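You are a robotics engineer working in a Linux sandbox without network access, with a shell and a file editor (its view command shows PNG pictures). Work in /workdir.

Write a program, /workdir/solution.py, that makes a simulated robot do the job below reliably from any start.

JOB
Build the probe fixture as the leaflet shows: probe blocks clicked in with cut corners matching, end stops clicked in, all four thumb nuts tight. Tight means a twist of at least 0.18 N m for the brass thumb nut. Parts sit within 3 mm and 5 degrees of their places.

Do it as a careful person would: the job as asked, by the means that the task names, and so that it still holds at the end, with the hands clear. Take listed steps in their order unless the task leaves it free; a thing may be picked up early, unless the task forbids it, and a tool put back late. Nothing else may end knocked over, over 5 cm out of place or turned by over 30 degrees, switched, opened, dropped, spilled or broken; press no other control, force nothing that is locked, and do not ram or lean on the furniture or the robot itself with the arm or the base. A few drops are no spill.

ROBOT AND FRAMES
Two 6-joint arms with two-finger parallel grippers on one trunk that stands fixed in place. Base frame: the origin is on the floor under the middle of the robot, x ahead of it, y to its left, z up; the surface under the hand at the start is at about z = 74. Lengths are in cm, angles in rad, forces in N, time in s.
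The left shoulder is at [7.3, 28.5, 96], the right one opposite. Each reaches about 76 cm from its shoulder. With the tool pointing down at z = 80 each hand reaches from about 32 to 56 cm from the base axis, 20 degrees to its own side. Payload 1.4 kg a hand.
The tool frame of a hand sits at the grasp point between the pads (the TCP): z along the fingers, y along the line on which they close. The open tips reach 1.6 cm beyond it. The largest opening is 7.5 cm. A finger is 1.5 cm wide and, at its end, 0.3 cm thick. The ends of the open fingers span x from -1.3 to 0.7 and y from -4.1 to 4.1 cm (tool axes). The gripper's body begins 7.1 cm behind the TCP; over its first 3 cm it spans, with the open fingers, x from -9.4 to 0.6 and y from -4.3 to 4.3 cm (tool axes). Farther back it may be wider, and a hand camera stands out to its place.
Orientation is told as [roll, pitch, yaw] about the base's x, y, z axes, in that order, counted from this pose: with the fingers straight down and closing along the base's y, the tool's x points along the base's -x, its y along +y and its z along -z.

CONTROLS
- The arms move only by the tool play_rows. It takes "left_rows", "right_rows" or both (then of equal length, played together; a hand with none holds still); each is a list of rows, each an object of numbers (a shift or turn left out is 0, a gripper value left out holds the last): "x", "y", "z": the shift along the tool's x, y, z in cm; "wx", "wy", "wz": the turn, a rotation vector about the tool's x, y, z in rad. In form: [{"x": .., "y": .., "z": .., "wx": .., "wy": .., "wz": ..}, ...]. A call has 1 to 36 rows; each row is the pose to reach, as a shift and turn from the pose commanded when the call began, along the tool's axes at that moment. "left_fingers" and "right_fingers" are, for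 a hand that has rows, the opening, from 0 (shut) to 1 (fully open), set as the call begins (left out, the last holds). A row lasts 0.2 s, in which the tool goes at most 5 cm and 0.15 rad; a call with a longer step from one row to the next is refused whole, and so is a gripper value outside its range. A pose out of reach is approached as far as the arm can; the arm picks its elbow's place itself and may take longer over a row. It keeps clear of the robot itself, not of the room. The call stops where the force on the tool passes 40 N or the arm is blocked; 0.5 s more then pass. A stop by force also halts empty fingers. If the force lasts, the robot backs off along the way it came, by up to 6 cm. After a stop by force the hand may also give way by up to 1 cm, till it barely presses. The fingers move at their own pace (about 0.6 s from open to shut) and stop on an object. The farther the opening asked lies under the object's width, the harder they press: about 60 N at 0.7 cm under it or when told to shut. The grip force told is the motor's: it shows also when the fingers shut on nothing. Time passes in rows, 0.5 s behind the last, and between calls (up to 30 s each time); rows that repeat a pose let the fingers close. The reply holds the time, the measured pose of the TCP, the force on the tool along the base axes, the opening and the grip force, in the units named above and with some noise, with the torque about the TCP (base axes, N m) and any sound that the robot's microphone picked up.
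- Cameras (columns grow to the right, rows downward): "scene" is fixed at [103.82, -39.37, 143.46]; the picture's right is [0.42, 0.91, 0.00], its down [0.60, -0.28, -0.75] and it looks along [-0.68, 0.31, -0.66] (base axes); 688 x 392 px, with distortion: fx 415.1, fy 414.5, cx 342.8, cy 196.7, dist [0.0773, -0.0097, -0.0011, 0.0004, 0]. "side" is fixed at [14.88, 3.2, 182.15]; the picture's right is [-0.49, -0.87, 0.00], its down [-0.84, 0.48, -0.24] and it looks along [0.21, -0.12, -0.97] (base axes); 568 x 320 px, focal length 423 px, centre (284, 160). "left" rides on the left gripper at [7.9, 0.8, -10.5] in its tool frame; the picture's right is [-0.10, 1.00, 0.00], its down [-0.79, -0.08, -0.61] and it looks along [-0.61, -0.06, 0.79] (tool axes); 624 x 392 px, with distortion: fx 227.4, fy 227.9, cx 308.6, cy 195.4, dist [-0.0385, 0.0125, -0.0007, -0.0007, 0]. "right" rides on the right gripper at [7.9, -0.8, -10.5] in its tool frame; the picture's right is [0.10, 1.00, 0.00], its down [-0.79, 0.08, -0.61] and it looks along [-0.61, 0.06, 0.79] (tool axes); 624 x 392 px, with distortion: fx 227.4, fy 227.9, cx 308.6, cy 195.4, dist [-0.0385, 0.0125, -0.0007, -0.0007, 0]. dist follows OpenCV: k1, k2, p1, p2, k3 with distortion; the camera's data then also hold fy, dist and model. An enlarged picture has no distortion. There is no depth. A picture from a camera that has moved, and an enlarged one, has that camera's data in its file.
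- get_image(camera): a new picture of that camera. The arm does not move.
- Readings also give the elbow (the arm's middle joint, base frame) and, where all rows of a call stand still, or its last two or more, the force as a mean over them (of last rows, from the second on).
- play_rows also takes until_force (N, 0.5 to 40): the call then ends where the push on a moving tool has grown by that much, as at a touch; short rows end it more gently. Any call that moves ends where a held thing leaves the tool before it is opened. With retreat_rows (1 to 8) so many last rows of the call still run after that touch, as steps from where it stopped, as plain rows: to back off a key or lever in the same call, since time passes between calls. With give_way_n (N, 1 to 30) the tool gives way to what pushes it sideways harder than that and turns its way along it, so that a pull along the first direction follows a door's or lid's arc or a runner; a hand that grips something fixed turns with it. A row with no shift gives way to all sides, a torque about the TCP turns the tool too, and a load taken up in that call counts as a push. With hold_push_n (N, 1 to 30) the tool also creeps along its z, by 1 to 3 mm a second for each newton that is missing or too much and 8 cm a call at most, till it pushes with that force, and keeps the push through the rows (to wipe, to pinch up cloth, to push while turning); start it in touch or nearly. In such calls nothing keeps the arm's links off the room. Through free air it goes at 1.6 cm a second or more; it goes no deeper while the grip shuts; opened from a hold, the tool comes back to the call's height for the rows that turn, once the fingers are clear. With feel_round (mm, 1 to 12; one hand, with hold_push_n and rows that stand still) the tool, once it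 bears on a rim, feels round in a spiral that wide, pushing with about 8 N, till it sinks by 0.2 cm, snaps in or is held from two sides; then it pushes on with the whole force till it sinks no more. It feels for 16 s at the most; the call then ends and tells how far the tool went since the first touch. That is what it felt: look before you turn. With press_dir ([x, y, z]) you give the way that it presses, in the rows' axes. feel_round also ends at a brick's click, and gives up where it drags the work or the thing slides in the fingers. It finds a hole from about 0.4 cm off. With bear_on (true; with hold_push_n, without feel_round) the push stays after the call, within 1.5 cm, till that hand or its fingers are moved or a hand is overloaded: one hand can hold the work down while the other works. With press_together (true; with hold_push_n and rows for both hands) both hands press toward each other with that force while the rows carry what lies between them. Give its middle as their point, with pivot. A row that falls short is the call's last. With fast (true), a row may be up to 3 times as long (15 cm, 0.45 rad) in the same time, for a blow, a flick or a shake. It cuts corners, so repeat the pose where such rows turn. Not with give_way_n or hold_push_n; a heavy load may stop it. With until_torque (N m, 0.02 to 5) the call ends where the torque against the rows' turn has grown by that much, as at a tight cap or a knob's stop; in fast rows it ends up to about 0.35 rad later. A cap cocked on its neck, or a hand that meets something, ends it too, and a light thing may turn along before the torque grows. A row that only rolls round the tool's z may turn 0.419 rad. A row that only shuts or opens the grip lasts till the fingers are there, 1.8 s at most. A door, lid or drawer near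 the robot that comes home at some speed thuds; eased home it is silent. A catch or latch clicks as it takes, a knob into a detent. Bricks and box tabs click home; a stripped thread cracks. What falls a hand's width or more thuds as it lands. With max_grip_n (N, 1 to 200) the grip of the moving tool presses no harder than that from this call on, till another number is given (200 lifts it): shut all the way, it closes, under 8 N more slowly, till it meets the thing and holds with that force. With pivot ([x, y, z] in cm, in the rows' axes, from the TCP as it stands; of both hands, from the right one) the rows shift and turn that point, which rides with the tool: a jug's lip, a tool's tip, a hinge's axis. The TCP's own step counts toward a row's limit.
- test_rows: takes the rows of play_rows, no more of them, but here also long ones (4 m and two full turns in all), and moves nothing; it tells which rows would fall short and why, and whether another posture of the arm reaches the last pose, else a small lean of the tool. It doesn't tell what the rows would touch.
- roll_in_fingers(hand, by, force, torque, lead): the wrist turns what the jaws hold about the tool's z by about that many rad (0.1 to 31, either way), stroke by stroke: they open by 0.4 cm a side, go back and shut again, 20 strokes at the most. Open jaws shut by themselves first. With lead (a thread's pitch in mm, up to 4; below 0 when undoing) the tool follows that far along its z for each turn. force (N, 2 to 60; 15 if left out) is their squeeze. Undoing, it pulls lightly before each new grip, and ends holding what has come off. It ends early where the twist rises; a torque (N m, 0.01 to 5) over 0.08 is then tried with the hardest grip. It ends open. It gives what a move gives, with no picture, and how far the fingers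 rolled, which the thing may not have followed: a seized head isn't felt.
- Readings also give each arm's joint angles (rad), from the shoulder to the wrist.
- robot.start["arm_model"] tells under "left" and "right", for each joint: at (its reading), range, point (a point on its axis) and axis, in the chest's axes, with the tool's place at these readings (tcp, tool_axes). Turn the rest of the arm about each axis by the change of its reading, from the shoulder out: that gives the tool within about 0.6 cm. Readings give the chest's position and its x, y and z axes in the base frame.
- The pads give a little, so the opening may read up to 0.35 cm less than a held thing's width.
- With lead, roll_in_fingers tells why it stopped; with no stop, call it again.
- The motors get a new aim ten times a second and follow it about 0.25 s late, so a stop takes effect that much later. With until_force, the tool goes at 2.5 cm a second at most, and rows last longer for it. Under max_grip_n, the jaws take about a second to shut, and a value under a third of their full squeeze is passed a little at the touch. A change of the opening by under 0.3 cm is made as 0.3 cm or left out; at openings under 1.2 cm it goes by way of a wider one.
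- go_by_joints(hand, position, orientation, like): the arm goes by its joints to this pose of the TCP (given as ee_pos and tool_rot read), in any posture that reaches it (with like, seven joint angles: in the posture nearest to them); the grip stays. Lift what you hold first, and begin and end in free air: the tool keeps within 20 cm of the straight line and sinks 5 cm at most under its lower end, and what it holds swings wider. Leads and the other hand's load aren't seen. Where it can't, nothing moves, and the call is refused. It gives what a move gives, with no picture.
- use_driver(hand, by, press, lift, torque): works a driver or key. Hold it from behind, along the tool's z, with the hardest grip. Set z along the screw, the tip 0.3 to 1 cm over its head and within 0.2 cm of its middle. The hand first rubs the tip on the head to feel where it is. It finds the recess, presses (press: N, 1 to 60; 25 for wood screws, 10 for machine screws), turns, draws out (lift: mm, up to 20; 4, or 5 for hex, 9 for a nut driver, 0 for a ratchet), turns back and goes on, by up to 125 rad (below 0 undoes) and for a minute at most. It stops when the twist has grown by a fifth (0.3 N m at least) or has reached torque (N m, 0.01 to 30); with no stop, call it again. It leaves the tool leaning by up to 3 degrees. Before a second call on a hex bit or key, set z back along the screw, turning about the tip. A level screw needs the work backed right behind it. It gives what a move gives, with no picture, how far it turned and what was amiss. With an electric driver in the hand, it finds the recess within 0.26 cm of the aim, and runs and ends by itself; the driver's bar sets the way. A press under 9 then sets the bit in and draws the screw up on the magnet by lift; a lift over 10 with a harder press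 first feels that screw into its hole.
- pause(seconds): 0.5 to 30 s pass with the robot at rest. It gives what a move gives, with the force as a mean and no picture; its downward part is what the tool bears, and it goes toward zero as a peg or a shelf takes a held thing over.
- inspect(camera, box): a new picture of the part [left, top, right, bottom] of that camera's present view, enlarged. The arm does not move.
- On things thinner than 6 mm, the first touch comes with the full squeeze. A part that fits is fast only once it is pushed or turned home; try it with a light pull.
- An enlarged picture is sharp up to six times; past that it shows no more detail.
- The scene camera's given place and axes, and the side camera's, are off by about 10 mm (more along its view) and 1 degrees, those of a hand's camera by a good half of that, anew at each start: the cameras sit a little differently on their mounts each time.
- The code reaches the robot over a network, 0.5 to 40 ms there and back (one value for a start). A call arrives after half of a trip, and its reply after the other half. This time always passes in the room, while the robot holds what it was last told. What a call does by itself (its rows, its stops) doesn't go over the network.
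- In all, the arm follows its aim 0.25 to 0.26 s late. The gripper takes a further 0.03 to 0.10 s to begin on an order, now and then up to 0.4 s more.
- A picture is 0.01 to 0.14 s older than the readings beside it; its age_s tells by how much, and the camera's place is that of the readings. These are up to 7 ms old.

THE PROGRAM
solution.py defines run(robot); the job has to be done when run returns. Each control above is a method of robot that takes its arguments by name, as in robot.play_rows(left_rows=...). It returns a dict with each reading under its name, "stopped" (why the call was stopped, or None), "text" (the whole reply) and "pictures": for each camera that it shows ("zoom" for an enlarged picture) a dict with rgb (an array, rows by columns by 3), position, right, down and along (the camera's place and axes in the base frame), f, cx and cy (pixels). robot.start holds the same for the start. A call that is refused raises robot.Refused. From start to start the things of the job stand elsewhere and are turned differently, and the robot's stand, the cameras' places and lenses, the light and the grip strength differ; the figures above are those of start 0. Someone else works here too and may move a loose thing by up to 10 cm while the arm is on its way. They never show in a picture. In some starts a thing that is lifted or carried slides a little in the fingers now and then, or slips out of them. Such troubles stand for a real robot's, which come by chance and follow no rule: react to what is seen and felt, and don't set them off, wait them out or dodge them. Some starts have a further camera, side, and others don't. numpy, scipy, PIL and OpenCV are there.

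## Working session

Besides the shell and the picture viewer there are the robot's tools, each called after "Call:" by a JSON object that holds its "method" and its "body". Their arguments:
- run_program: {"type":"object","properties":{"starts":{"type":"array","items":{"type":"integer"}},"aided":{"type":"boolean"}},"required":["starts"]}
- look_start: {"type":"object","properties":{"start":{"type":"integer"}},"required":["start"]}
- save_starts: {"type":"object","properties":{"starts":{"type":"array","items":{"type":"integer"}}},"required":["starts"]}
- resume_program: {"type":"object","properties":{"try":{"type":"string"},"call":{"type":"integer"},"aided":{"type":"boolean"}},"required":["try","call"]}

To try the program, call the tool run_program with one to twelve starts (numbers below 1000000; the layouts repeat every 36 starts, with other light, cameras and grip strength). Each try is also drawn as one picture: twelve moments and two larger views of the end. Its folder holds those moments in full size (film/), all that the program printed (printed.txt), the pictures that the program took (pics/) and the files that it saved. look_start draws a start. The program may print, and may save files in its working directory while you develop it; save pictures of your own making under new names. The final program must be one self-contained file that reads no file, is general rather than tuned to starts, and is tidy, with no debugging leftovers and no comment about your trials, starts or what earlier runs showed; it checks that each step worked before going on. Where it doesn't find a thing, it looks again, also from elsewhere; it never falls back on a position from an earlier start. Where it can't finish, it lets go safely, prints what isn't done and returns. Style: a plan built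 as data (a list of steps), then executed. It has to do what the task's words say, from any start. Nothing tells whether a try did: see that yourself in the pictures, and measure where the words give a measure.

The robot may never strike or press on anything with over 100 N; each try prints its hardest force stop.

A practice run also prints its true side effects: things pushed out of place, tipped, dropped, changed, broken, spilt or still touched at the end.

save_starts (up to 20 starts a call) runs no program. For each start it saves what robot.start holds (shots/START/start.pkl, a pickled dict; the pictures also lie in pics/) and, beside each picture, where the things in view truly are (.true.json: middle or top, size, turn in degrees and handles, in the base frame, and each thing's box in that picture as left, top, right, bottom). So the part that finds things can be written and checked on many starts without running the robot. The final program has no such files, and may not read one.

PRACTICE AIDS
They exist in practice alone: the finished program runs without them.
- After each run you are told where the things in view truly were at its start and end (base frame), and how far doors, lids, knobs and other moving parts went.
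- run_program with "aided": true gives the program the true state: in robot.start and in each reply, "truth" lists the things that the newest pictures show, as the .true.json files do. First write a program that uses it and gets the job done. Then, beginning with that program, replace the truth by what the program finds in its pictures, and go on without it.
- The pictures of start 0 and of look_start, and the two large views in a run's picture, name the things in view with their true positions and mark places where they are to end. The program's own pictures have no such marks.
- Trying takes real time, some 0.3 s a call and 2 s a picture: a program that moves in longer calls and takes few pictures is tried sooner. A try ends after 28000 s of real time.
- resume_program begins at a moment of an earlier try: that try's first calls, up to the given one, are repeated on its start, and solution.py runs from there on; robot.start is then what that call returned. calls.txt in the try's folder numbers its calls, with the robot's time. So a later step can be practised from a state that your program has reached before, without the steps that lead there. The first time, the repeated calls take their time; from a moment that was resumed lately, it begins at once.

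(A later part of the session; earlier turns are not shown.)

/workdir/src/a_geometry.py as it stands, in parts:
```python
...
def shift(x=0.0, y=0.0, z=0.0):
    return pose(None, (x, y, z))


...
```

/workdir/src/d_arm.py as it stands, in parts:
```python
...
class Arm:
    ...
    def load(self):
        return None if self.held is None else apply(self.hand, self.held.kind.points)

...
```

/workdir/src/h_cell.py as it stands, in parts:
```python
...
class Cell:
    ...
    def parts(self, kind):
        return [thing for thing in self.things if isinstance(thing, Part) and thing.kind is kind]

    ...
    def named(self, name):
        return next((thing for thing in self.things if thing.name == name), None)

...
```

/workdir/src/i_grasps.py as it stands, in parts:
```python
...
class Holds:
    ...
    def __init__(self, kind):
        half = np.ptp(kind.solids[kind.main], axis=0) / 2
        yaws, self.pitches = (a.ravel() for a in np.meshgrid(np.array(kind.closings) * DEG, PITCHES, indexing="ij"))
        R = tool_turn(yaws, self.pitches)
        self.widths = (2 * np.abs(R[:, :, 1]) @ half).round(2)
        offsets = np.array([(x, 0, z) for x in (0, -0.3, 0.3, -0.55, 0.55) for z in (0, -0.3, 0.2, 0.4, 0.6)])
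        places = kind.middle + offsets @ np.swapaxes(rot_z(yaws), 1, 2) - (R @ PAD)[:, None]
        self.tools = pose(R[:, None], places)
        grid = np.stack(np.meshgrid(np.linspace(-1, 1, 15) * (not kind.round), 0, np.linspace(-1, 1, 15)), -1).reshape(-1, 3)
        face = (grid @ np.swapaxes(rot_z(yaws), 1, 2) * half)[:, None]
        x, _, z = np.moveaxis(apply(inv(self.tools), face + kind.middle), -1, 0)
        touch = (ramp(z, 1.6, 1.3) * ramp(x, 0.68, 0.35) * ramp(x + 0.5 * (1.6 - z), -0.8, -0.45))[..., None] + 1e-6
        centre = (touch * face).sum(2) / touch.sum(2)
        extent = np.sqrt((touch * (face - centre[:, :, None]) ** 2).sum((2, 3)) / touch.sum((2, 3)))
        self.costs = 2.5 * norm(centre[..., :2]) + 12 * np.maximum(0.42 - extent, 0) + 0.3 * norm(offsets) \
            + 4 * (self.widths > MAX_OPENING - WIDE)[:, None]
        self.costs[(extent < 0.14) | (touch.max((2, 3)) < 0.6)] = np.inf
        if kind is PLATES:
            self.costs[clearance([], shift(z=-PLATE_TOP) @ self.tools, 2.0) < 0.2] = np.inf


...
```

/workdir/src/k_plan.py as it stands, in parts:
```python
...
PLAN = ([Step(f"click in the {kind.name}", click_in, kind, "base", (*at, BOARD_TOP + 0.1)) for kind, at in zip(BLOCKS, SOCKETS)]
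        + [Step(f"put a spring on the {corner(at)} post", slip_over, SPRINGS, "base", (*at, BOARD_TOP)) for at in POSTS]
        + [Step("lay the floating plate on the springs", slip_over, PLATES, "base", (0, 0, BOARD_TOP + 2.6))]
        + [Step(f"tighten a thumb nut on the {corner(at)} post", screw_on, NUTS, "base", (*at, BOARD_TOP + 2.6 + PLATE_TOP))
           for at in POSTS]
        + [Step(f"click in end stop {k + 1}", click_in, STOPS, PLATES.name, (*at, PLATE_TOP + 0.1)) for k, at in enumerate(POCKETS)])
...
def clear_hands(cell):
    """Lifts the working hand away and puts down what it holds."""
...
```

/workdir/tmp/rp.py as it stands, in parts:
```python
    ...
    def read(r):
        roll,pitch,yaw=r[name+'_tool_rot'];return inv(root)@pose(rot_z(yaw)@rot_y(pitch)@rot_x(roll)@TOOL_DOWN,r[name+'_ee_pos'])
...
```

```bash
cd /workdir && sed -n 1,110p src/g_parts.py
```

```text
# ---------------------------------------------------------------- the loose parts and how they lie

@dataclass(eq=False)
class Kind:
    """A kind of part.  Its frame has the origin under its middle and z up, as it is to be fitted."""
    name: str
    solids: list
    colours: list           # for each solid: its channel, or None if it doesn't show as a surface
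    rounding: float         # radius of the main solid's edges
    lookalikes: list        # turns about the main solid's middle that leave it looking the same
    symmetries: list        # turns about the main solid's middle that give the same part
    closings: tuple         # the tool's yaws, in the part's frame, at which the fingers can take it
    main: int = 1
    bore: float = 0.0       # radius of a hole along z
    count: int = 4
    grip: float = 200.0     # the hardest squeeze for it, N
    weight: float = 0.0     # N, where it matters to the arm
    blur: float = 0.15      # how far a picture may misplace it when it is in the fingers

    @property
    def colour(self):
        return self.colours[self.main]

    @property
    def middle(self):
        return (self.solids[self.main].min(0) + self.solids[self.main].max(0)) / 2

    @property
    def corners(self):
        return np.concatenate(self.solids)

    def points(self):
        """Its corners and some points of its faces."""
        return np.concatenate([self.corners] + [Hull.of(solid).points[::12] for solid in self.solids])

    @property
    def round(self):
        return len(self.symmetries) > 2

    def copies(self, T):
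        """All poses in which the part is just as it is at T."""
        return T @ np.array([about(self.middle, R) for R in self.symmetries])

    def attitudes(self):
        """Orientations, spread over all there are, in which the coloured solids look different."""
        shown = np.concatenate([s for s, c in zip(self.solids, self.colours) if c == self.colour]) - self.middle
        ways = sorted((w for w in itertools.product((0, 1, -1), repeat=3) if any(w)), key=lambda w: np.abs(w).sum())
        probes = unit(np.array(ways) + [0.3, 0.1, 0.2])
        turns, shapes = [], np.zeros((1, len(probes)))
        for way, yaw in itertools.product(ways, np.arange(24) * 15 * DEG):
            R = rot_z(yaw) @ turn_between(np.add(way, [1e-6, 0, 0]), UP)
            shape = (shown @ R.T @ probes.T).max(0)
            if np.abs(shapes - shape).max(1).min() > 0.12:
                turns.append(R)
                shapes = np.r_[shapes, shape[None]]
        return np.array(turns)


HALF_TURNS = [np.eye(3), rot_z(math.pi), rot_x(math.pi), rot_y(math.pi)]
ALL_ROUND = list(rot_z(np.arange(24) * 15 * DEG))
BLOCKS = [Kind(colour + " probe block", BLOCK, ["black", colour, None], 0.08, HALF_TURNS, HALF_TURNS[:1],
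               (0, 90, 180, 270), count=1) for colour in ("green", "blue", "yellow", "red")]
SPRINGS = Kind("spring", SPRING, ["wire"], 0.0, [np.eye(3)], ALL_ROUND + [rot_y(math.pi) @ R for R in ALL_ROUND], (0,), 0,
               grip=20, blur=0.25)
NUTS = Kind("thumb nut", NUT, ["brass", "brass"], 0.12, [np.eye(3), rot_x(math.pi)], ALL_ROUND, (0,), bore=0.42, grip=35)
STOPS = Kind("end stop", STOP, ["orange", "orange"], 0.08, [rot_x(k * math.pi / 2) for k in range(4)], HALF_TURNS[:2], (0, 90))
PLATES = Kind("floating plate", PLATE, [], 0.0, [], HALF_TURNS[:2], (0, 90), count=1, weight=1.5, blur=0.0)
WARM = [BLOCKS[2], NUTS, STOPS]     # kinds whose colours may be taken for one another
LOOKS = [BLOCKS[:1], BLOCKS[1:2], BLOCKS[3:], WARM, [SPRINGS]]
GROUNDS = ("tray", "base", PLATES.name)
LETTERING = box(1.6, 17, BOARD_TOP, BOARD_TOP, (-7.0, 0))
BOARD_SIDES = [box(0, 23, 0, BOARD_TOP, (x, 0)) for x in (-8, 8)] + [box(16, 0, 0, BOARD_TOP, (0, y)) for y in (-11.5, 11.5)]
DECOYS = {"base": {"orange": BASE, "brass": BASE, "yellow": BASE[1:5],
                   "wire": BASE[1:] + BOARD_SIDES + [LETTERING] + [ring(0.7, BOARD_TOP, at) for at in DOTS]},
          "tray": {"wire": TRAY[1:]}, PLATES.name: {"wire": PLATE}}


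@dataclass(eq=False)
class Part(Thing):
    kind: Kind = None
    keyed: bool = False     # whether a block's cut corners have been seen
    sure: bool = False      # whether its pose is known well enough to take it
    failures: int = 0       # how often it has been tried
    refusals: int = 0       # how often it would not go into its socket

    @property
    def middle(self):
        return apply(self.T, self.kind.middle)


def shrunk(solid, by):
    """A box or cylinder with its faces moved inward."""
    middle, half = (solid.min(0) + solid.max(0)) / 2, np.ptp(solid, axis=0) / 2
    return middle + (solid - middle) * (half - by) / half


def covered(pic, T, points, things):
    """Which of the points (in the frame T) the things hide from the picture's camera."""
    hidden = np.zeros(len(points), bool)
    sight = np.linspace(T[:3, 3], pic.T[:3, 3], 16)
    for thing in things:
        eye, local, line = (apply(inv(thing.T), p) for p in (pic.T[:3, 3], apply(T, points), sight))
        for solid in thing.solids:
            if norm(np.maximum(np.maximum(solid.min(0) - line, line - solid.max(0)), 0)).min() < 3.2:
                hidden |= Hull.of(solid).hides(eye, local)
    return hidden
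```

```bash
cd /workdir && cat src/b_shapes.py && sed -n 1,60p src/e_room.py
```

```text
# ---------------------------------------------------------------- shapes of the kit and the gripper

TABLE_HEIGHT = 74.0
BOARD_TOP, SOCKET_TOP, POST_TOP = 1.8, 2.65, 5.9
BOARD = box(16.0, 23.0, BOARD_TOP - 0.6, BOARD_TOP)
DOTS = [(-3.3, -4.9), (-3.3, 4.9), (3.3, -4.9), (3.3, 4.9)]
SOCKETS = [(-3.3, -1.95), (-3.3, 1.95), (3.3, -1.95), (3.3, 1.95)]
POSTS = [(5.8, 9.2), (5.8, -9.2), (-5.8, 9.2), (-5.8, -9.2)]
BASE = ([box(16.0, 23.0, 0, BOARD_TOP)] + [keyed(2.55, 3.35, 0.62, BOARD_TOP, SOCKET_TOP, at) for at in SOCKETS]
        + [cylinder(0.4, BOARD_TOP, POST_TOP, at) for at in POSTS])

TRAY_TOP = 0.7
TRAY_COLUMNS = (-8.25, -2.75, 2.75, 8.25)
TRAY = ([box(22.6, 22.6, 0, TRAY_TOP)] + [box(2.9, 3.7, TRAY_TOP, 1.4, (8.25, y)) for y in TRAY_COLUMNS]
        + [box(2.4, 1.6, TRAY_TOP, 1.4, (2.5, y)) for y in TRAY_COLUMNS]
        + [cylinder(0.33, TRAY_TOP, 1.5, (x, y)) for x in (-8.25, -3.0) for y in TRAY_COLUMNS])

LEAFLET_LEAN = 30 * DEG
LEAFLET = box(1.0, 42.6, 0, 30.3, (0.2, 0))

PLATE_TOP = 0.6
POCKETS = [(3.3, 5.25), (3.3, -5.25), (-3.3, 5.25), (-3.3, -5.25)]
PLATE = ([box(14.6, 21.4, 0, PLATE_TOP), box(1.35, 6.9, PLATE_TOP, 2.6)]
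         + [box(2.06, 1.38, PLATE_TOP, 1.3, at) for at in POCKETS])

BLOCK = [keyed(2.04, 2.86, 0.48, 0, 0.75), box(2.6, 3.4, 0.75, 1.9), box(1.8, 3.1, 1.9, 3.0)]
SPRING = [cylinder(0.7, 0, 2.6)]
NUT = [cylinder(0.8, 0, 0.95), cylinder(1.28, 0.95, 2.0)]
STOP = [box(1.6, 0.9, 0, 0.7), box(2.1, 1.3, 0.7, 2.0)]

# A finger's sections from its end back: z, rear x, front x, thickness.
FINGER = np.array([[1.6, -0.8, 0.7, 0.28], [-1.0, -3.5, 0.65, 0.79], [-4.2, -7.5, 0.65, 2.15],
                   [-4.7, -9.55, 0.65, 2.25], [-7.1, -9.55, 0.65, 2.25]])
# The rim of a finger's end as its own camera sees it, from the outer face round to the rear edge.
FINGER_RIM = np.array([[0.62, 1.1, -1.7], [0.62, 0.79, -1.0], [0.68, 0.28, 1.6], [0.7, 0.0, 1.6],
                       [-0.58, 0.0, 1.6], [-1.6, 0.0, 0.5]])


def finger_solid(width, side, sections):
    return np.array([[x, side * (width / 2 + t), z] for z, rear, front, thick in sections
                     for x in (rear, front) for t in (0, thick)])


def gripper_solids(width):
    """Convex pieces of the gripper in the tool's frame."""
    fingers = [finger_solid(width, side, FINGER[i:i + 2]) for side in (-1, 1) for i in range(len(FINGER) - 1)]
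    return fingers + [box(10.4, max(8.8, width + 4.6), -9.0, -5.9, (-4.4, 0))]


@functools.lru_cache(maxsize=64)
def gripper_points(width):
    """Balls (places and radii, in the tool's frame) that stand for the gripper, its camera and the wrist."""
    balls = []
    for z in (1.6, 1.3, 1.0, 0.65, 0.3, -0.1, -0.6, -1.2, -1.9, -2.7, -3.7, -4.8, -6.0):
        rear, front, thick = (np.interp(-z, -FINGER[:, 0], column) for column in FINGER[:, 1:].T)
        radius = 0.0 if z > 0.5 else thick / 2
        xs = np.linspace(rear + radius, front - radius, int((front - rear) / max(0.35, 0.8 * thick)) + 2)
        balls += [(x, side * (width / 2 + t), z, radius) for x in xs for side in (-1, 1)
                  for t in {radius, thick - radius}]
    balls += [(x, y, -7.4, 1.5) for x in np.linspace(-8.4, -0.5, 5) for y in np.linspace(-3.4, 3.4, 5)]
    balls += [(-4.4, 0, z, radius) for z, radius in ((-11, 3.4), (-14, 3.6), (-17, 4.2), (-20.5, 4.4), (-24, 4.4))]
    balls += [(8.7, y, -11.4, 1.9) for y in (-0.8, 0.8)] + [(x, 0, -12.8, 1.9) for x in (0.5, 3.0, 5.5)]
    balls = np.array(balls)
    return balls[:, :3], balls[:, 3] + 0.05 * np.maximum(0.5 - balls[:, 2], 0)


# ---------------------------------------------------------------- the workplace and free moves

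@dataclass(eq=False)
class Thing:
    """Something in the workplace: convex solids in its own frame, and that frame's pose."""
    name: str
    solids: list
    T: np.ndarray = None
    solid: bool = True      # False for a zone that is merely kept clear of
    marks: list = ()        # shapes, with their channels and contour options, by which a camera finds it
    fixed: bool = False     # whether it is where it is to stay

    def placed(self):
        return [apply(self.T, solid) for solid in self.solids]

    def hides(self, eye, points, grow=-0.015):
        """Whether it lies between the eye and each of the points."""
        back = inv(self.T)
        return np.any([Hull.of(solid).hides(apply(back, eye), apply(back, points), grow) for solid in self.solids], 0)

    def distance(self, points):
        """From points to the boxes (or, for round solids, cylinders) around the solids."""
        local, least = apply(inv(self.T), points), np.inf
        for solid in self.solids:
            low, high = solid.min(0), solid.max(0)
            half, p = (high - low) / 2, np.abs(local - (low + high) / 2)
            if len(solid) > 24:
                p = np.stack([norm(p[..., :2]) - half[0], p[..., 2] - half[2]], -1)
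            else:
                p = p - half
            least = np.minimum(least, norm(np.maximum(p, 0)) + np.minimum(p.max(-1), 0))
        return least


def clearance(things, tools, width, load=None, cap=2.5, table=True):
    """Least gap between the things and the gripper (with a load's points) at each of the tool poses."""
    if tools.size > 16 * 500:
        flat = tools.reshape(-1, 4, 4)
        return np.concatenate([clearance(things, flat[k:k + 500], width, load, cap, table)
                               for k in range(0, len(flat), 500)]).reshape(tools.shape[:-2])
    points, radii = gripper_points(width)
    if load is not None:
        points, radii = np.r_[points, load], np.r_[radii, np.zeros(len(load))]
    world = apply(tools.reshape(-1, 4, 4), points)
    bottoms = world[..., 2] - radii
    gaps = np.minimum(bottoms, cap) if table else np.full(bottoms.shape, cap)
    low, high = (world - radii[:, None]).min(1) - cap, (world + radii[:, None]).max(1) + cap
    for thing in things:
        corners = np.concatenate(thing.placed())
        a, b = corners.min(0), corners.max(0)
        rows, columns = np.nonzero(((low < b) & (high > a)).all(1)[:, None] & (bottoms < b[2] + cap))
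        near = ((np.abs(world[rows, columns, :2] - (a + b)[:2] / 2) - (b - a)[:2] / 2).max(-1) < cap + radii[columns])
        rows, columns = rows[near], columns[near]
        gaps[rows, columns] = np.minimum(gaps[rows, columns], thing.distance(world[rows, columns]) - radii[columns])
    return gaps.min(1).reshape(tools.shape[:-2])


def raised(arm, T, rise):
```

```bash
cd /workdir && export OMP_NUM_THREADS=1 && sed -i 's/for z in (0, -0.3, 0.2, 0.4, 0.6)\])/for z in (0, -0.3, -0.6, 0.2, 0.4, 0.6)])/' src/i_grasps.py && grep -n "^PAD" src/*.py && cat lib.py | head -20 && time python3 dry.py 57
```

```text
src/d_arm.py:12:PAD = np.array([-0.05, 0.0, 0.95])  # the middle of a finger's end, in the tool's frame
"""offline helpers: exec(open('lib.py').read())"""
import glob,pickle,sys,os,json
for _f in sorted(glob.glob('/workdir/src/[a-z]_*.py')):exec(compile(open(_f).read(),_f,'exec'))
np.set_printoptions(precision=2,suppress=True,linewidth=200)
def log(*a):print(*a)
def records(d):
    f=open(d+'/rec.pkl','rb')
    while True:
        try:n,kw,r=pickle.load(f)
        except Exception:return
        yield n,kw,r
def decode(r):
    if isinstance(r,dict):r={**r,'pictures':{k:{**v,'rgb':cv2.imdecode(v['rgb'],1)} for k,v in r['pictures'].items()}}
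    return r
def save(img,name='/workdir/tmp/a.png'):cv2.imwrite(name,np.ascontiguousarray(img[...,::-1]))
def tile(imgs,cols,scale=1):
    imgs=[cv2.resize(i,None,fx=scale,fy=scale,interpolation=cv2.INTER_AREA if scale<1 else cv2.INTER_CUBIC) for i in imgs]
    h=max(i.shape[0] for i in imgs);w=max(i.shape[1] for i in imgs)
    out=np.zeros((h*((len(imgs)+cols-1)//cols),w*cols,3),np.uint8)
    for k,i in enumerate(imgs):out[k//cols*h:k//cols*h+i.shape[0],k%cols*w:k%cols*w+i.shape[1]]=i
57 (L21) cpu 88
  9 nut  [16.7, 5.1]   
real	1m28.028s
user	1m27.577s
sys	0m0.304s
```

```bash
cd /workdir && (./dryall > tmp/dryall.txt 2>&1); cat tmp/dryall.txt
```

```text
Still running in the background as job /tmp/bash_jobs.1000/6b37f3679dea (pid 10210).
```

```bash
cd /workdir && cat src/d_arm.py
```

```text
# ---------------------------------------------------------------- the arms

SHOULDER, UPPER_ARM, FOREARM, FOREARM_BEND, WRIST_LINK = 2.0, 26.4, 25.224, 0.24017, 7.39
WRIST_TO_TCP = np.array([4.40, 0.0, 16.64])
REAL_JOINTS = [0, 1, 3, 4, 5, 6]
FRICTION = np.array([0.15, 0.33, 0.2, 0.2, 0.27, 0.27]) * DEG
STIFFNESS = np.array([80.0, 80.0, 80.0, 10.0, 10.0, 10.0])  # of the joints' springs, N m per rad
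STRAIGHTEST = 0.5       # the elbow's reading below which the arm is too stretched to be guided
RESTING = np.array([0.0, 0.2, 1.5, 1.2, 1.57, 0.0])     # a posture well clear of the table and the trunk
MAX_OPENING = 7.5
PAD = np.array([-0.05, 0.0, 0.95])  # the middle of a finger's end, in the tool's frame
ROW_KEYS = ("x", "y", "z", "wx", "wy", "wz")


def forward(q, side):
    """Tool pose, joint places and joint axes in the arm's own frame; q may hold many postures."""
    q = np.asarray(q, float)
    plane = rot_z(side * q[..., 0])
    pitch = np.cumsum(q[..., 1:4], -1)
    shoulder = SHOULDER * plane[..., 0]
    elbow = shoulder + UPPER_ARM * (plane @ rot_y(pitch[..., 0]))[..., 2]
    wrist = elbow + FOREARM * (plane @ rot_y(pitch[..., 1] - FOREARM_BEND))[..., 2]
    link = plane @ rot_y(pitch[..., 2])
    centre = wrist + WRIST_LINK * link[..., 2]
    hand = link @ rot_x(side * (q[..., 4] - math.pi / 2))
    R = hand @ rot_z(side * q[..., 5])
    places = np.stack([0 * shoulder, shoulder, elbow, wrist, centre, centre], -2)
    axes = np.stack([side * plane[..., 2]] + [plane[..., 1]] * 3 + [side * hand[..., 0], side * hand[..., 2]], -2)
    return pose(R, centre + R @ WRIST_TO_TCP), places, axes


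def inverse(T, side):
    """Joint angles for tool poses in the arm's own frame; NaN where out of reach."""
    R = T[..., :3, :3]
    centre = T[..., :3, 3] - R @ WRIST_TO_TCP
    heading = np.arctan2(centre[..., 1], centre[..., 0])
    local = rot_z(-heading) @ R
    swing = -np.arcsin(np.clip(local[..., 1, 2], -1, 1))
    pitch = np.arctan2(local[..., 0, 2], local[..., 2, 2]) % (2 * math.pi)
    rest = rot_x(-swing) @ rot_y(-pitch) @ local
    out = norm(centre[..., :2]) - SHOULDER - WRIST_LINK * np.sin(pitch)
    up = centre[..., 2] - WRIST_LINK * np.cos(pitch)
    cosine = (out ** 2 + up ** 2 - UPPER_ARM ** 2 - FOREARM ** 2) / (2 * UPPER_ARM * FOREARM)
    bend = np.arccos(np.where(np.abs(cosine) < 1, cosine, np.nan))
    lean = np.arctan2(out, up) - np.arctan2(FOREARM * np.sin(bend), UPPER_ARM + FOREARM * np.cos(bend))
    elbow = bend + FOREARM_BEND
    return np.stack([side * heading, lean, elbow, pitch - lean - elbow, side * swing + math.pi / 2,
                     side * np.arctan2(rest[..., 1, 0], rest[..., 0, 0])], -1)


def gravity_torques(T, places, axes):
    """Rough joint torques (N m) of the links' weight."""
    hand = T[..., :3, 3] + T[..., :3, :3] @ np.array([-3.8, 0.0, -11.7])
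    middles = (places[..., 1:4, :] + places[..., 2:5, :]) / 2
    links = [(1.2, middles[..., 0, :], 2), (1.0, middles[..., 1, :], 3), (0.45, middles[..., 2, :], 4), (1.2, hand, 6)]
    torque = np.zeros(axes.shape[:-1])
    for mass, middle, borne_by in links:
        lever = middle[..., None, :] - places[..., :borne_by, :]
        torque[..., :borne_by] += 0.098 * mass * np.cross(axes[..., :borne_by, :], -lever)[..., 2]
    return torque


def twists(frame):
    """Matrix that turns a small motion in a frame's own axes into the same motion in the outer ones."""
    R, p = frame[..., :3, :3], frame[..., :3, 3]
    turn = np.concatenate([np.cross(p[..., None], R, axis=-2), R], -2)
    return np.concatenate([np.concatenate([R, 0 * R], -2), turn], -1)


def softened(information, scatter):
    """The information that is left of a measurement with this much scatter on top."""
    return np.linalg.solve(np.eye(6) + information @ scatter, information)


class ArmModel:
    """Turns joint readings into true poses, and learns how from sights of the board and the fingertips."""

    MOUNT, EYE, OFFSET, SAG, PLAY = (slice(6 * i, 6 * i + 6) for i in range(5))
    SPREAD = np.r_[3.0, 3.0, 1.5, 0.6 * DEG, 1.0 * DEG, 6 * DEG,
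                   0.5, 0.5, 0.9, 0.6 * DEG, 0.6 * DEG, 0.6 * DEG,
                   np.array([1e-3, 0.7, 0.7, 2.5, 2.5, 2.5]) * DEG,
                   np.array([1e-3, 0.05, 0.1, 0.25, 0.4, 0.2]) * DEG,
                   np.array([1e-3, 1e-3, 1e-3, 0.2, 0.15, 0.15]) * DEG]
    SCATTER = np.diag(np.square([0.04, 0.04, 0.04, 0.1 * DEG, 0.1 * DEG, 0.1 * DEG]))
    FINGER_SCATTER = np.diag(np.square([0.02, 0.02, 0.03, 0.2 * DEG, 0.5 * DEG, 0.2 * DEG]))

    def __init__(self, side, mount, eye):
        self.side, self.told_mount, self.told_eye = side, mount, eye
        self.sights, self.fingers = [], []
        self.covariance = np.diag(self.SPREAD ** 2)
        self.set(np.zeros(30))

    def set(self, x):
        self.x = x
        self.mount, self.eye = self.told_mount @ motion(x[self.MOUNT]), self.told_eye @ motion(x[self.EYE])

    def bend(self, q):
        torque = gravity_torques(*forward(q, self.side))
        return self.x[self.OFFSET] + self.x[self.SAG] * torque + self.x[self.PLAY] * np.tanh(torque / 0.08)

    def tool(self, q):
        return self.mount @ forward(q + self.bend(q), self.side)[0]

    def joints(self, T):
        """The readings at which the tool truly is at T."""
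        q = inverse(inv(self.mount) @ T, self.side)
        return q - self.bend(q - self.x[self.OFFSET])

    def camera_slopes(self, q):
        """Camera poses, and how each parameter moves them (about the board's origin, in its axes)."""
        torque = gravity_torques(*forward(q, self.side))
        T, places, axes = forward(q + self.bend(q), self.side)
        camera = self.mount @ T @ self.eye
        axes = axes @ self.mount[:3, :3].T
        joint = np.swapaxes(np.concatenate([np.cross(apply(self.mount, places), axes), axes], -1), -1, -2)
        blocks = [np.broadcast_to(twists(self.mount), joint.shape), twists(camera), joint,
                  joint * torque[..., None, :], joint * np.tanh(torque / 0.08)[..., None, :]]
        return camera, np.concatenate(blocks, -1)

    def doubt(self, q):
        """Covariance of the board's pose as it will appear to the camera at q."""
        J = self.camera_slopes(q)[1]
        return J @ self.covariance @ J.T + self.SCATTER

    def add_sight(self, q, camera, information):
        self.sights.append((q, camera, softened(information, self.SCATTER)))
        del self.sights[12:-60]
        self.learn()

    def add_fingers(self, fit):
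        """Takes in the tool's pose as fitted in the camera's frame."""
        self.fingers.append(fit)
        self.learn()

    def learn(self):
        for _ in range(3):
            A, b = np.diag(self.SPREAD ** -2), -self.x / self.SPREAD ** 2
            if self.sights:
                q, seen, weight = (np.array(column) for column in zip(*self.sights))
                camera, J = self.camera_slopes(q)
                E = camera @ inv(seen)
                error = np.c_[E[:, :3, 3], rotvec(E[:, :3, :3])]
                misfit = np.einsum("ni,nij,nj->n", error, weight, error)
                JW = np.swapaxes(J, 1, 2) @ weight / (1 + misfit / (12 + 2 * np.median(misfit)))[:, None, None]
                A, b = A + (JW @ J).sum(0), b - (JW @ error[..., None]).sum(0)[:, 0]
            for fit in self.fingers:
                J, weight = twists(self.eye), softened(fit.information, self.FINGER_SCATTER)
                A[self.EYE, self.EYE] += J.T @ weight @ J
                b[self.EYE] -= J.T @ weight @ six(self.eye @ fit.T)
            self.covariance = np.linalg.inv(A)
            self.set(self.x + self.covariance @ b)


def eased(steps):
    """Fractions of a way, one a row, that start and end gently; no step exceeds 1 / steps."""
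    if steps <= 0.3:
        return np.ones(1)
    n = int(math.ceil(1.25 * steps + 1.5))
    while True:
        t = (np.arange(n) + 0.5) / n
        speed = np.minimum(1, np.minimum(t * n / 1.6, (1 - t) * n / 2.6))
        if speed.max() / speed.sum() * steps <= 1:
            return np.cumsum(speed) / speed.sum()
        n += 1


def above(tools, height):
    """Tool poses drawn back by a height, as steeply as open fingers can slide off what lies between them."""
    across = tools[..., :3, 1]
    way = UP - across * across[..., 2:]
    return pose(p=height * way / np.maximum(way[..., 2:], 0.4)) @ tools


class Arm:
    """One arm with its gripper and camera.  Poses are true ones, in the board's frame."""

    def __init__(self, robot, name, world_from_base):
        self.robot, self.name, self.side = robot, name, 1 if name == "right" else -1
        start = robot.start
        layout = start["arm_model"][name]
        self.root = shift(*(np.array(start["chest position"]) + [*layout["point"][0][:2], layout["point"][1][2]]))
        self.limits = np.array(layout["range"])[REAL_JOINTS]
        self.take(start)
        self.lens = {k: v for k, v in start["pictures"][name].items() if k != "rgb"}
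        self.frame = np.array(start["pictures"][name]["rgb"].shape[1::-1])
        eye = inv(self.root @ self.read) @ camera_pose(self.lens)
        self.model = ArmModel(self.side, world_from_base @ self.root, eye)
        self.aim = self.read
        self.correction = np.eye(4)
        self.latched, self.pushing, self.lag = False, 0.0, np.zeros(3)
        self.held = self.hand = self.grip_view = None   # the part in the fingers, its pose in the tool's frame, its picture

    def take(self, reply):
        """Stores a reply's readings."""
        self.reply = reply
        roll, pitch, yaw = reply[self.name + "_tool_rot"]
        R = rot_z(yaw) @ rot_y(pitch) @ rot_x(roll) @ TOOL_DOWN
        self.read = inv(self.root) @ pose(R, reply[self.name + "_ee_pos"])
        q, coarse = inverse(self.read, self.side), np.array(reply[self.name + "_joint angles"])[REAL_JOINTS]
        self.q = q if np.abs(q - coarse).max() < 0.02 else coarse
        self.width = reply[self.name + "_gripper_width"]
        self.force = np.array(reply.get(self.name + "_mean force", reply[self.name + "_force"]))

    @property
    def tool(self):
        return self.correction @ self.model.tool(self.q)

    @property
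    def camera(self):
        return self.tool @ self.model.eye

    @property
    def load(self):
        return None if self.held is None else apply(self.hand, self.held.kind.points)

    def joints(self, T):
        return self.model.joints(inv(self.correction) @ T)

    def slack(self, q):
        """How far postures stay from the joints' ends and from the stretched elbow; below 0 if unusable."""
        slack = np.minimum((q - self.limits[:, 0]).min(-1), (self.limits[:, 1] - q).min(-1))
        return np.nan_to_num(np.minimum(slack, (q[..., 2] - STRAIGHTEST - 0.03) / 1.2), nan=-1.0)

    def poses_for(self, q):
        """The poses to send for these aims of the joints, kept within what the joints can do."""
        q = q + np.maximum(STRAIGHTEST - q[..., 2:3], 0) * [0, -0.5, 1, -0.5, 0, 0]
        return forward(np.clip(q, self.limits[:, 0] + 0.01, self.limits[:, 1] - 0.01), self.side)[0]

    def call(self, control, **arguments):
        """Uses one of the robot's controls, and listens for a catch that snaps shut or pops open."""
        reply = getattr(self.robot, control)(**arguments)
        for sound in re.findall("snap|click|pop", reply["text"]):
            log("heard", sound)
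            self.latched = sound != "pop"
        return reply

    def play(self, aims, opening=None, **options):
        """Sends the motors through these aims, a row or more each.  Returns why it stopped, if it did."""
        way, stretch = [], 3 if options.get("fast") else 1
        for before, T in zip([self.aim, *aims], aims):
            step = six(inv(before) @ T)
            n = int(max(norm(step[:3]) / 4.8, norm(step[3:]) / 0.145) / stretch) + 1
            way += [before @ motion(step * (k + 1) / n) for k in range(n)]
        if opening is not None:
            options[self.name + "_fingers"] = float(np.clip(opening / MAX_OPENING, 0, 1))
        for first in range(0, len(way), 36):
            part = way[first:first + 36]
            rows = [dict(zip(ROW_KEYS, six(inv(self.aim) @ T).round(5).tolist())) for T in part]
            self.take(self.call("play_rows", **{self.name + "_rows": rows}, **options))
            self.aim = part[-1]
            stopped = self.reply["stopped"] or ("out of reach" if "out of reach" in self.reply["text"] else None)
            if stopped:
                log("stopped", stopped, re.findall("as the arm can.*", self.reply["text"]))
                self.relax()
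                return stopped
        return None

    def relax(self):
        """Makes the pose that the arm has its aim: it then presses on nothing, and the aim is known exactly."""
        self.aim, self.pushing, name = self.read, 0.0, self.name
        self.take(self.call("go_by_joints", hand=name, position=self.reply[name + "_ee_pos"],
                            orientation=self.reply[name + "_tool_rot"], like=self.reply[name + "_joint angles"]))

    def grip(self, opening, rows=1, **options):
        self.play([self.aim] * rows, opening, **options)

    def lead_for(self, q, force, point):
        """How far the joints' aims must lie beyond q for the tool to exert a force (N) at a point."""
        _, places, axes = forward(q + self.model.bend(q), self.side)
        mount = self.correction @ self.model.mount
        moments = np.cross(np.expand_dims(point, -2) - apply(mount, places), force) / 100
        return (axes @ mount[:3, :3].T * moments).sum(-1) / STIFFNESS

    def strain(self, q, rows, hold):
        """Moves the joints' aims straight to q, wherever the joints themselves are held."""
        now = inverse(self.aim, self.side)
        now = np.where(np.isfinite(now), now, self.q)
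        way = np.linspace(now, q, int(max(rows, np.abs(q - now).sum() / 0.05 + 1)) + 1)[1:]
        return self.play(self.poses_for(np.array([*way, *[q] * hold])))

    def bearing(self, q, push=0.0):
        """The joints' lead with which the tool bears its load and pushes it down with so many newtons."""
        middle, weight = (PAD, 0.0) if self.held is None else (apply(self.hand, self.held.kind.middle), self.held.kind.weight)
        T = self.correction @ self.model.tool(q)
        return self.lead_for(q, UP * (weight - push), T[..., :3, 3] + T[..., :3, :3] @ middle)

    def push(self, force):
        """Pushes straight down from where the tool stands."""
        self.pushing = force
        return self.strain(self.q + self.bearing(self.q, force), 2, 1)

    def aims_through(self, postures, speed=1.0, push=0.0):
        """Timed aims that take the joints through the postures; they lead each joint by its friction."""
        way = np.array([self.q, *postures])
        fine = np.concatenate([np.linspace(a, b, 8, endpoint=False) for a, b in zip(way, way[1:])] + [way[-1:]])
        T = forward(fine, self.side)[0]
        steps = inv(T[:-1]) @ T[1:]
        cost = np.maximum(norm(steps[:, :3, 3]) / 3.9, norm(rotvec(steps[:, :3, :3])) / 0.12) / speed
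        total = np.r_[0, np.cumsum(cost + 1e-9)]
        marks = eased(total[-1]) * total[-1]
        rows = np.stack([np.interp(marks, total, column) for column in fine.T], -1)
        lead = np.nan_to_num(inverse(self.aim, self.side) - self.q) - self.bearing(self.q, self.pushing)
        lead, self.pushing = np.clip(lead, -4 * FRICTION, 4 * FRICTION), push
        bound, aims = np.maximum(FRICTION, np.abs(lead)), []
        low, high = np.where(lead < 0, -bound, -FRICTION), np.where(lead > 0, bound, FRICTION)
        for row, step in zip(rows, np.diff(rows, axis=0, prepend=self.q[None])):
            fade = np.exp(-np.abs(step).max() / 0.15)
            low, high = -FRICTION + (low + FRICTION) * fade, FRICTION + (high - FRICTION) * fade
            lead = np.clip(lead + 5 * step, low, high)
            aims.append(row + lead)
        return self.poses_for(np.array(aims) + self.bearing(rows, push))

    def line(self, T, start=None):
        """Postures along the straight way of the tool to T."""
        start = self.tool if start is None else start
        way = six(inv(start) @ T)
        n = int(max(norm(way[:3]) / 1.5, norm(way[3:]) / 0.1)) + 1
        return self.joints(np.array([start @ motion(way * (k + 1) / n) for k in range(n)]))

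    def follow(self, postures, speed=1.0, push=0.0, **options):
        if (self.slack(np.array(postures)) < 0).any():
            raise Trouble("the way is out of reach")
        self.lag = np.zeros(3)
        return self.play(self.aims_through(postures, speed, push), **options)

    def rise(self, height, speed=0.6):
        """Lifts the tool by a height, or as far as the arm reaches."""
        way = self.line(shift(z=height) @ self.tool if self.held else above(self.tool, height))
        way = way[np.cumprod(self.slack(way) > 0.005) > 0]
        if len(way):
            self.follow(way, speed)

    def miss(self, T, point=PAD):
        """How far a point of the tool is from where the pose T has it."""
        return apply(self.tool, point) - apply(T, point)

    def step_to(self, T, point=PAD):
        """A short, slow move to T, aimed off by what a point of the tool has missed by in the steps before."""
        q = self.joints(shift(*-self.lag) @ T)
        if self.slack(q) < 0:
            raise Trouble("the way is out of reach")
        if self.strain(q + self.bearing(q), 5, 0):
            raise Trouble(f"the {self.name} arm was stopped on its way")
        miss = self.miss(T, point)
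        self.lag, self.pushing = np.clip(self.lag + 0.6 * miss, -0.3, 0.3), 0.0
        return miss

    def look(self, points=None, border=6.0, max_zoom=6.0):
        """A picture from the hand camera, enlarged to the points (the whole view if left out)."""
        low, high = np.zeros(2), self.frame.astype(float)
        if points is not None:
            c = apply(inv(self.camera), points)
            xy = np.clip(c[:, :2] / np.maximum(c[:, 2:], 1.0), -1.6, 1.6)
            r2 = (xy ** 2).sum(1, keepdims=True)
            xy = xy * (1 + self.lens["dist"][0] * r2 + self.lens["dist"][1] * r2 ** 2)
            uv = xy * self.lens["f"] + [self.lens["cx"], self.lens["cy"]]
            a, b = np.clip(uv.min(0) - border, low, high), np.clip(uv.max(0) + border, low, high)
            half = np.maximum((b - a) / 2, self.frame / max_zoom / 2.4)
            middle = np.clip((a + b) / 2, half, high - half)
            low, high = middle - half, middle + half
        data = self.call("inspect", camera=self.name, box=[round(float(v), 1) for v in (*low, *high)])["pictures"]["zoom"]
        pic = Picture(data, self.camera)
        pic.paint([apply(self.tool, solid) for solid in gripper_solids(self.width)],
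                  pic.f * (0.008 if self.model.fingers else 0.09), pic.hidden)
        return pic

    def look_at(self, point, span=7):
        """A close-up of the square of this width around a point."""
        return self.look(point + box(span - 2, span - 2, -2, 2)).closeup(point, span)
```

```bash
cd /workdir && sleep 400; cat tmp/dryall.txt; ls -t tmp/dry_*.txt | head -3
```

```text
36 (L0) cpu 89
37 (L1) cpu 69
  1 blue  [6.3] [7.8]  
  3 red  [8.5] [8.2]  
38 (L2) cpu 89
  0 green  [7.3, 0.5]   
39 (L3) cpu 91
  5 spring  [12.4, 7.5]   
40 (L4) cpu 84
  0 green  [5.2, 1.7]   
  1 blue  [5.2, 1.0]   
  2 yellow  [7.1, 3.8]   
  3 red  [10.4, 6.2]   
  4 spring  [7.8, 2.6]   
  6 spring  [16.0, 7.4]   
  12 nut  [11.0]   
41 (L5) cpu 81
  15 stop  [15.6, 7.2]   
42 (L6) cpu 91
  14 stop  [10.4, 0.3]   
43 (L7) cpu 111
  0 green  [14.5] [3.4]  
  3 red  [4.1, 0.5]   
  4 spring  [12.7, 7.4]   
  13 stop  [-18.7, 9.0, 0.3]   
  16 stop  [-19.3, 9.4, 0.7]   
44 (L8) cpu 93
  7 spring  [11.7, 7.4]   
45 (L9) cpu 71
  2 yellow  [12.8, 8.6, 1.7]   
  3 red  [7.4] [8.0]  
  5 spring  [10.3]   
46 (L10) cpu 74
47 (L11) cpu 83
  1 blue  [4.9, 0.7]   
  3 red  [10.7, 6.5] [8.2]  
  7 spring  [-16.6, 1.5]   
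48 (L12) cpu 80
  1 blue  [6.3] [7.8]  
  3 red  [8.5] [8.2]  
  4 spring  [7.7, 3.3]  ['the way is out of reach'] 
  7 spring FAIL [7.1, 9.9]  ['the way is out of reach'] 
  9 nut  [7.2, 2.9]   
49 (L13) cpu 90
  1 blue  [7.1, 2.7]   
  2 yellow  [-13.0, 2.7]   
  3 red  [8.5] [8.2]  
  5 spring  [-18.3, 2.6]   
  7 spring  [-17.7, 1.4]   
50 (L14) cpu 90
  16 stop  [9.4, 0.3]   
51 (L15) cpu 98
  3 red  [4.2, 0.6]   
  16 stop  [13.4, 7.7]   
53 (L17) cpu 83
  12 nut  [8.9]   
54 (L18) cpu 92
55 (L19) cpu 91
  2 yellow  [5.0, 1.7]   
  5 spring  [11.8, 7.5]   
56 (L20) cpu 85
  0 green  [4.0, 0.5]   
57 (L21) cpu 94
  9 nut  [16.7, 5.1]   
58 (L22) cpu 87
  2 yellow  [13.4, 8.8, 2.0]   
59 (L23) cpu 101
  13 stop  [10.7, 0.3]   
  16 stop  [12.3, 2.3]   
60 (L24) cpu 73
  5 spring  [7.9]   
61 (L25) cpu 83
  0 green  [7.1] [3.3]  
  1 blue  [5.2, 0.9]   
  3 red  [11.1, 6.9] [8.0]  
  4 spring  [7.0, 2.6]   
  5 spring  [16.6, 7.5]   
62 (L26) cpu 87
  0 green  [7.3, 0.5]   
63 (L27) cpu 98
  2 yellow  [4.2, 0.9]   
64 (L28) cpu 98
  6 spring  [7.8]   
65 (L29) cpu 89
  0 green  [7.2, 0.5]   
  9 nut  [7.8]   
66 (L30) cpu 109
  2 yellow  [3.9, 0.5]   
67 (L31) cpu 79
  5 spring  [9.7]   
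68 (L32) cpu 66
  0 green  [4.9, 1.0]   
  1 blue  [7.1, 0.6]   
  3 red  [11.8, 6.9] [8.1]  
  15 stop  [4.3, 0.5]   
69 (L33) cpu 104
  0 green  [11.7, 0.5]   
70 (L34) cpu 71
  0 green  [4.4, 0.5]   
tmp/dry_69.txt
tmp/dry_70.txt
tmp/dry_68.txt
```

```bash
cd /workdir && export OMP_NUM_THREADS=1 && cat > tmp/u.py <<'E'
exec(open('/workdir/tmp/t.py').read().split("if __name__=='__main__':\n    case")[0])
VERB=True
c=load(48)
for k,st in enumerate(PLAN[:8]):
    print(k,st.task)
    if k<4:
        goal=c.named(st.carrier).T@shift(*st.place);p=c.parts(st.kind)[0];p.T=goal;p.fixed=True;continue
    for _ in range(3):
        try:
            st.skill(c, st.kind, c.named(st.carrier).T @ shift(*st.place));break
        except Trouble:
            print(traceback.format_exc()[-900:]);clear_hands(c)
E
python3 tmp/u.py 2>&1 | grep -v "^ *\(above\|touched\|lowered\|down\|gripped\)" | cut -c1-200; sed -n 60,130p src/e_room.py
```

```text
0 click in the green probe block
1 click in the blue probe block
2 click in the yellow probe block
3 click in the red probe block
4 put a spring on the far left post
    pick spring right cost 7.7 open 3.2 lean 45 rest None 
^^^^^^^^^^^^^^^^^^^^^^^^^^^^^^^^^^^^^^^^^^^
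  File "/workdir/src/j_skills.py", line 290, in slip_over
    arm = fetch(cell, kind, shift(z=fall) @ goal, 0)
  File "/workdir/src/j_skills.py", line 138, in fetch
    pick(cell, part, move)
    ~~~~^^^^^^^^^^^^^^^^^^
  File "/workdir/src/j_skills.py", line 76, in pick
    grasp(cell, part, move)
    ~~~~~^^^^^^^^^^^^^^^^^^
  File "<string>", line 34, in grasp
  File "/workdir/src/j_skills.py", line 45, in grasp
    cell.go(arm, above(move.start @ move.hold, HOVER), move.opening)
    ~~~~~~~^^^^^^^^^^^^^^^^^^^^^^^^^^^^^^^^^^^^^^^^^^^^^^^^^^^^^^^^^
  File "/workdir/src/h_cell.py", line 58, in go
    way = route(arm, self.others(arm.held) + [self.clutter], T, round(min(opening or arm.width, MAX_OPENING), 1), arm.load)
  File "/workdir/src/e_room.py", line 82, in route
    raise Trouble("the way is out of reach")
Trouble: the way is out of reach

    pick spring left cost 3.3 open 3.2 lean 38 rest None 
    goal 0.8 [0.29 0.4  0.4 ] lean 37 slack 0.63
5 put a spring on the far right post
    pick spring right cost 3.7 open 3.2 lean 37 rest None 
    goal 0.7 [0.3 0.4 0.4] lean 37 slack 0.56
6 put a spring on the near left post
    pick spring right cost 2.6 open 3.2 lean 30 rest None 
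    goal 0.6 [0.3 0.4 0.4] lean 30 slack 0.35
7 put a spring on the near right post
    pick spring right cost 7.1 open 3.2 lean 45 rest None 
^^^^^^^^^^^^^^^^^^^^^^^^^^^^^^^^^^^^^^^^^^^
  File "/workdir/src/j_skills.py", line 290, in slip_over
    arm = fetch(cell, kind, shift(z=fall) @ goal, 0)
  File "/workdir/src/j_skills.py", line 138, in fetch
    pick(cell, part, move)
    ~~~~^^^^^^^^^^^^^^^^^^
  File "/workdir/src/j_skills.py", line 76, in pick
    grasp(cell, part, move)
    ~~~~~^^^^^^^^^^^^^^^^^^
  File "<string>", line 34, in grasp
  File "/workdir/src/j_skills.py", line 45, in grasp
    cell.go(arm, above(move.start @ move.hold, HOVER), move.opening)
    ~~~~~~~^^^^^^^^^^^^^^^^^^^^^^^^^^^^^^^^^^^^^^^^^^^^^^^^^^^^^^^^^
  File "/workdir/src/h_cell.py", line 58, in go
    way = route(arm, self.others(arm.held) + [self.clutter], T, round(min(opening or arm.width, MAX_OPENING), 1), arm.load)
  File "/workdir/src/e_room.py", line 82, in route
    raise Trouble("the way is out of reach")
Trouble: the way is out of reach

    pick spring right cost 9.9 open 3.2 lean 45 rest None 
^^^^^^^^^^^^^^^^^^^^^^^^^^^^^^^^^^^^^^^^^^^
  File "/workdir/src/j_skills.py", line 290, in slip_over
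    arm = fetch(cell, kind, shift(z=fall) @ goal, 0)
  File "/workdir/src/j_skills.py", line 138, in fetch
    pick(cell, part, move)
    ~~~~^^^^^^^^^^^^^^^^^^
  File "/workdir/src/j_skills.py", line 76, in pick
    grasp(cell, part, move)
    ~~~~~^^^^^^^^^^^^^^^^^^
  File "<string>", line 34, in grasp
  File "/workdir/src/j_skills.py", line 45, in grasp
    cell.go(arm, above(move.start @ move.hold, HOVER), move.opening)
    ~~~~~~~^^^^^^^^^^^^^^^^^^^^^^^^^^^^^^^^^^^^^^^^^^^^^^^^^^^^^^^^^
  File "/workdir/src/h_cell.py", line 58, in go
    way = route(arm, self.others(arm.held) + [self.clutter], T, round(min(opening or arm.width, MAX_OPENING), 1), arm.load)
  File "/workdir/src/e_room.py", line 82, in route
    raise Trouble("the way is out of reach")
Trouble: the way is out of reach

    pick spring right cost 10.1 open 3.2 lean 45 rest None 
^^^^^^^^^^^^^^^^^^^^^^^^^^^^^^^^^^^^^^^^^^^
  File "/workdir/src/j_skills.py", line 290, in slip_over
    arm = fetch(cell, kind, shift(z=fall) @ goal, 0)
  File "/workdir/src/j_skills.py", line 138, in fetch
    pick(cell, part, move)
    ~~~~^^^^^^^^^^^^^^^^^^
  File "/workdir/src/j_skills.py", line 76, in pick
    grasp(cell, part, move)
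    ~~~~~^^^^^^^^^^^^^^^^^^
  File "<string>", line 34, in grasp
  File "/workdir/src/j_skills.py", line 45, in grasp
    cell.go(arm, above(move.start @ move.hold, HOVER), move.opening)
    ~~~~~~~^^^^^^^^^^^^^^^^^^^^^^^^^^^^^^^^^^^^^^^^^^^^^^^^^^^^^^^^^
  File "/workdir/src/h_cell.py", line 58, in go
    way = route(arm, self.others(arm.held) + [self.clutter], T, round(min(opening or arm.width, MAX_OPENING), 1), arm.load)
  File "/workdir/src/e_room.py", line 82, in route
    raise Trouble("the way is out of reach")
Trouble: the way is out of reach

def raised(arm, T, rise):
    """A posture above the pose T, drawn toward the shoulder as far as the reach asks for."""
    inward = unit((arm.model.mount[:3, 3] - T[:3, 3]) * [1, 1, 0])
    q = arm.joints(np.array([shift(*(UP * rise + inward * rise * k)) @ T for k in (0, 0.3, 0.6, 1, 1.5, -0.4)]))
    return q[np.argmax(arm.slack(q) > 0.02)]


def exits(arm, T, rng, count=40):
    """Postures round about the pose T and higher up, some nearer to the middle of the arm's range; near ones first."""
    q = arm.joints(pose(p=np.c_[rng.normal(0, 6, (4 * count, 2)), rng.uniform(0, 16, 4 * count)]) @ T)
    q[:, 1:] += np.maximum(rng.uniform(-0.4, 0.7, (len(q), 1)), 0) * (RESTING - q)[:, 1:]
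    return sorted(q[arm.slack(q) > 0.02][:count], key=lambda posture: norm(posture - arm.joints(T)))


def route(arm, things, T, width, load=None, start=None):
    """Postures of a free way to the pose T, from where the arm is or from the pose `start`.

    The gap that is kept grows from what it is at either end.
    """
    ends, rng = np.array([arm.tool if start is None else start, T]), np.random.default_rng(0)
    first, last = arm.joints(ends)
    if arm.slack(last) < 0:
        raise Trouble("the way is out of reach")
    first, gaps = np.where(np.isfinite(first), first, arm.q), np.maximum(clearance(things, ends, width, load), [-9, 0])

    def free(way, margin):
        tools = arm.correction @ arm.model.tool(np.concatenate([np.linspace(a, b, int(np.abs(b - a).max() / 0.035) + 3)
                                                                for a, b in zip(way, way[1:])]))
        apart = (tools - ends[:, None])[..., :3, :]
        need = gaps[:, None] + 0.06 * margin * (norm(apart[..., 3]) + 3.5 * norm(norm(apart[..., :3])))
        return (clearance(things, tools, width, load) > np.minimum(need.min(0), margin) - 0.07).all()

    for margin in (2.0, 0.7):
        for rises in ((0, 0), (3, 0), (0, 3), (3, 3), (7, 2), (2, 7), (7, 7), (12, 4), (4, 12), (12, 12)):
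            way = [raised(arm, end, rise) for end, rise in zip(ends, rises) if rise] + [last]
            if (arm.slack(np.array(way)) >= 0).all() and free([first] + way, margin):
                return way
        outs, ins = (list(itertools.islice((q for q in exits(arm, end, rng) if free([posture, q], margin)), 8))
                     for end, posture in zip(ends, (first, last)))
        for way in sorted(itertools.product(outs, ins, [last]), key=lambda way: norm(np.diff([first, *way], axis=0)).sum()):
            if free(way[:2], margin):
                return list(way)
    raise Trouble("no free way found")


def tool_turn(yaw, pitch=0.0, roll=0.0):
    """The tool's axes; with a pitch above 0 the fingers point away from the camera's side."""
    return rot_z(yaw) @ rot_y(-np.asarray(pitch)) @ rot_x(roll) @ TOOL_DOWN


def viewpoints(arm, things, target, near, far, rng, margin=2.5, band=(-0.5, -0.17), lean=0.4, steepness=(0.0, 1.0)):
    """Free tool poses, and their postures, from which the camera sees the target in this band of its picture."""
    n = 3000
    heading = math.atan2(*(target - arm.model.mount[:3, 3])[1::-1])
    R = tool_turn(heading + rng.uniform(-2, 2, n), rng.normal(0.1, lean, n), rng.normal(0, 0.3, n))
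    rays = unit(np.c_[rng.uniform(-0.6, 0.6, n), rng.uniform(*band, n), np.ones(n)])
    seen_at = apply(arm.model.eye, rays * rng.uniform(near, far, (n, 1)))
    T = pose(R, target - (R @ seen_at[..., None])[..., 0])
    q = arm.joints(T)
    steep = unit((T @ arm.model.eye)[:, :3, 3] - target)[:, 2]
    keep = np.flatnonzero((arm.slack(q) > 0.12) & (T[:, 2, 3] > margin + 1) & (steep > steepness[0]) & (steep < steepness[1]))[:160]
    if not len(keep):
        return T[keep], q[keep]
    keep = keep[clearance(things, T[keep], MAX_OPENING, None, margin + 0.1) > margin]
    return T[keep], q[keep]
```

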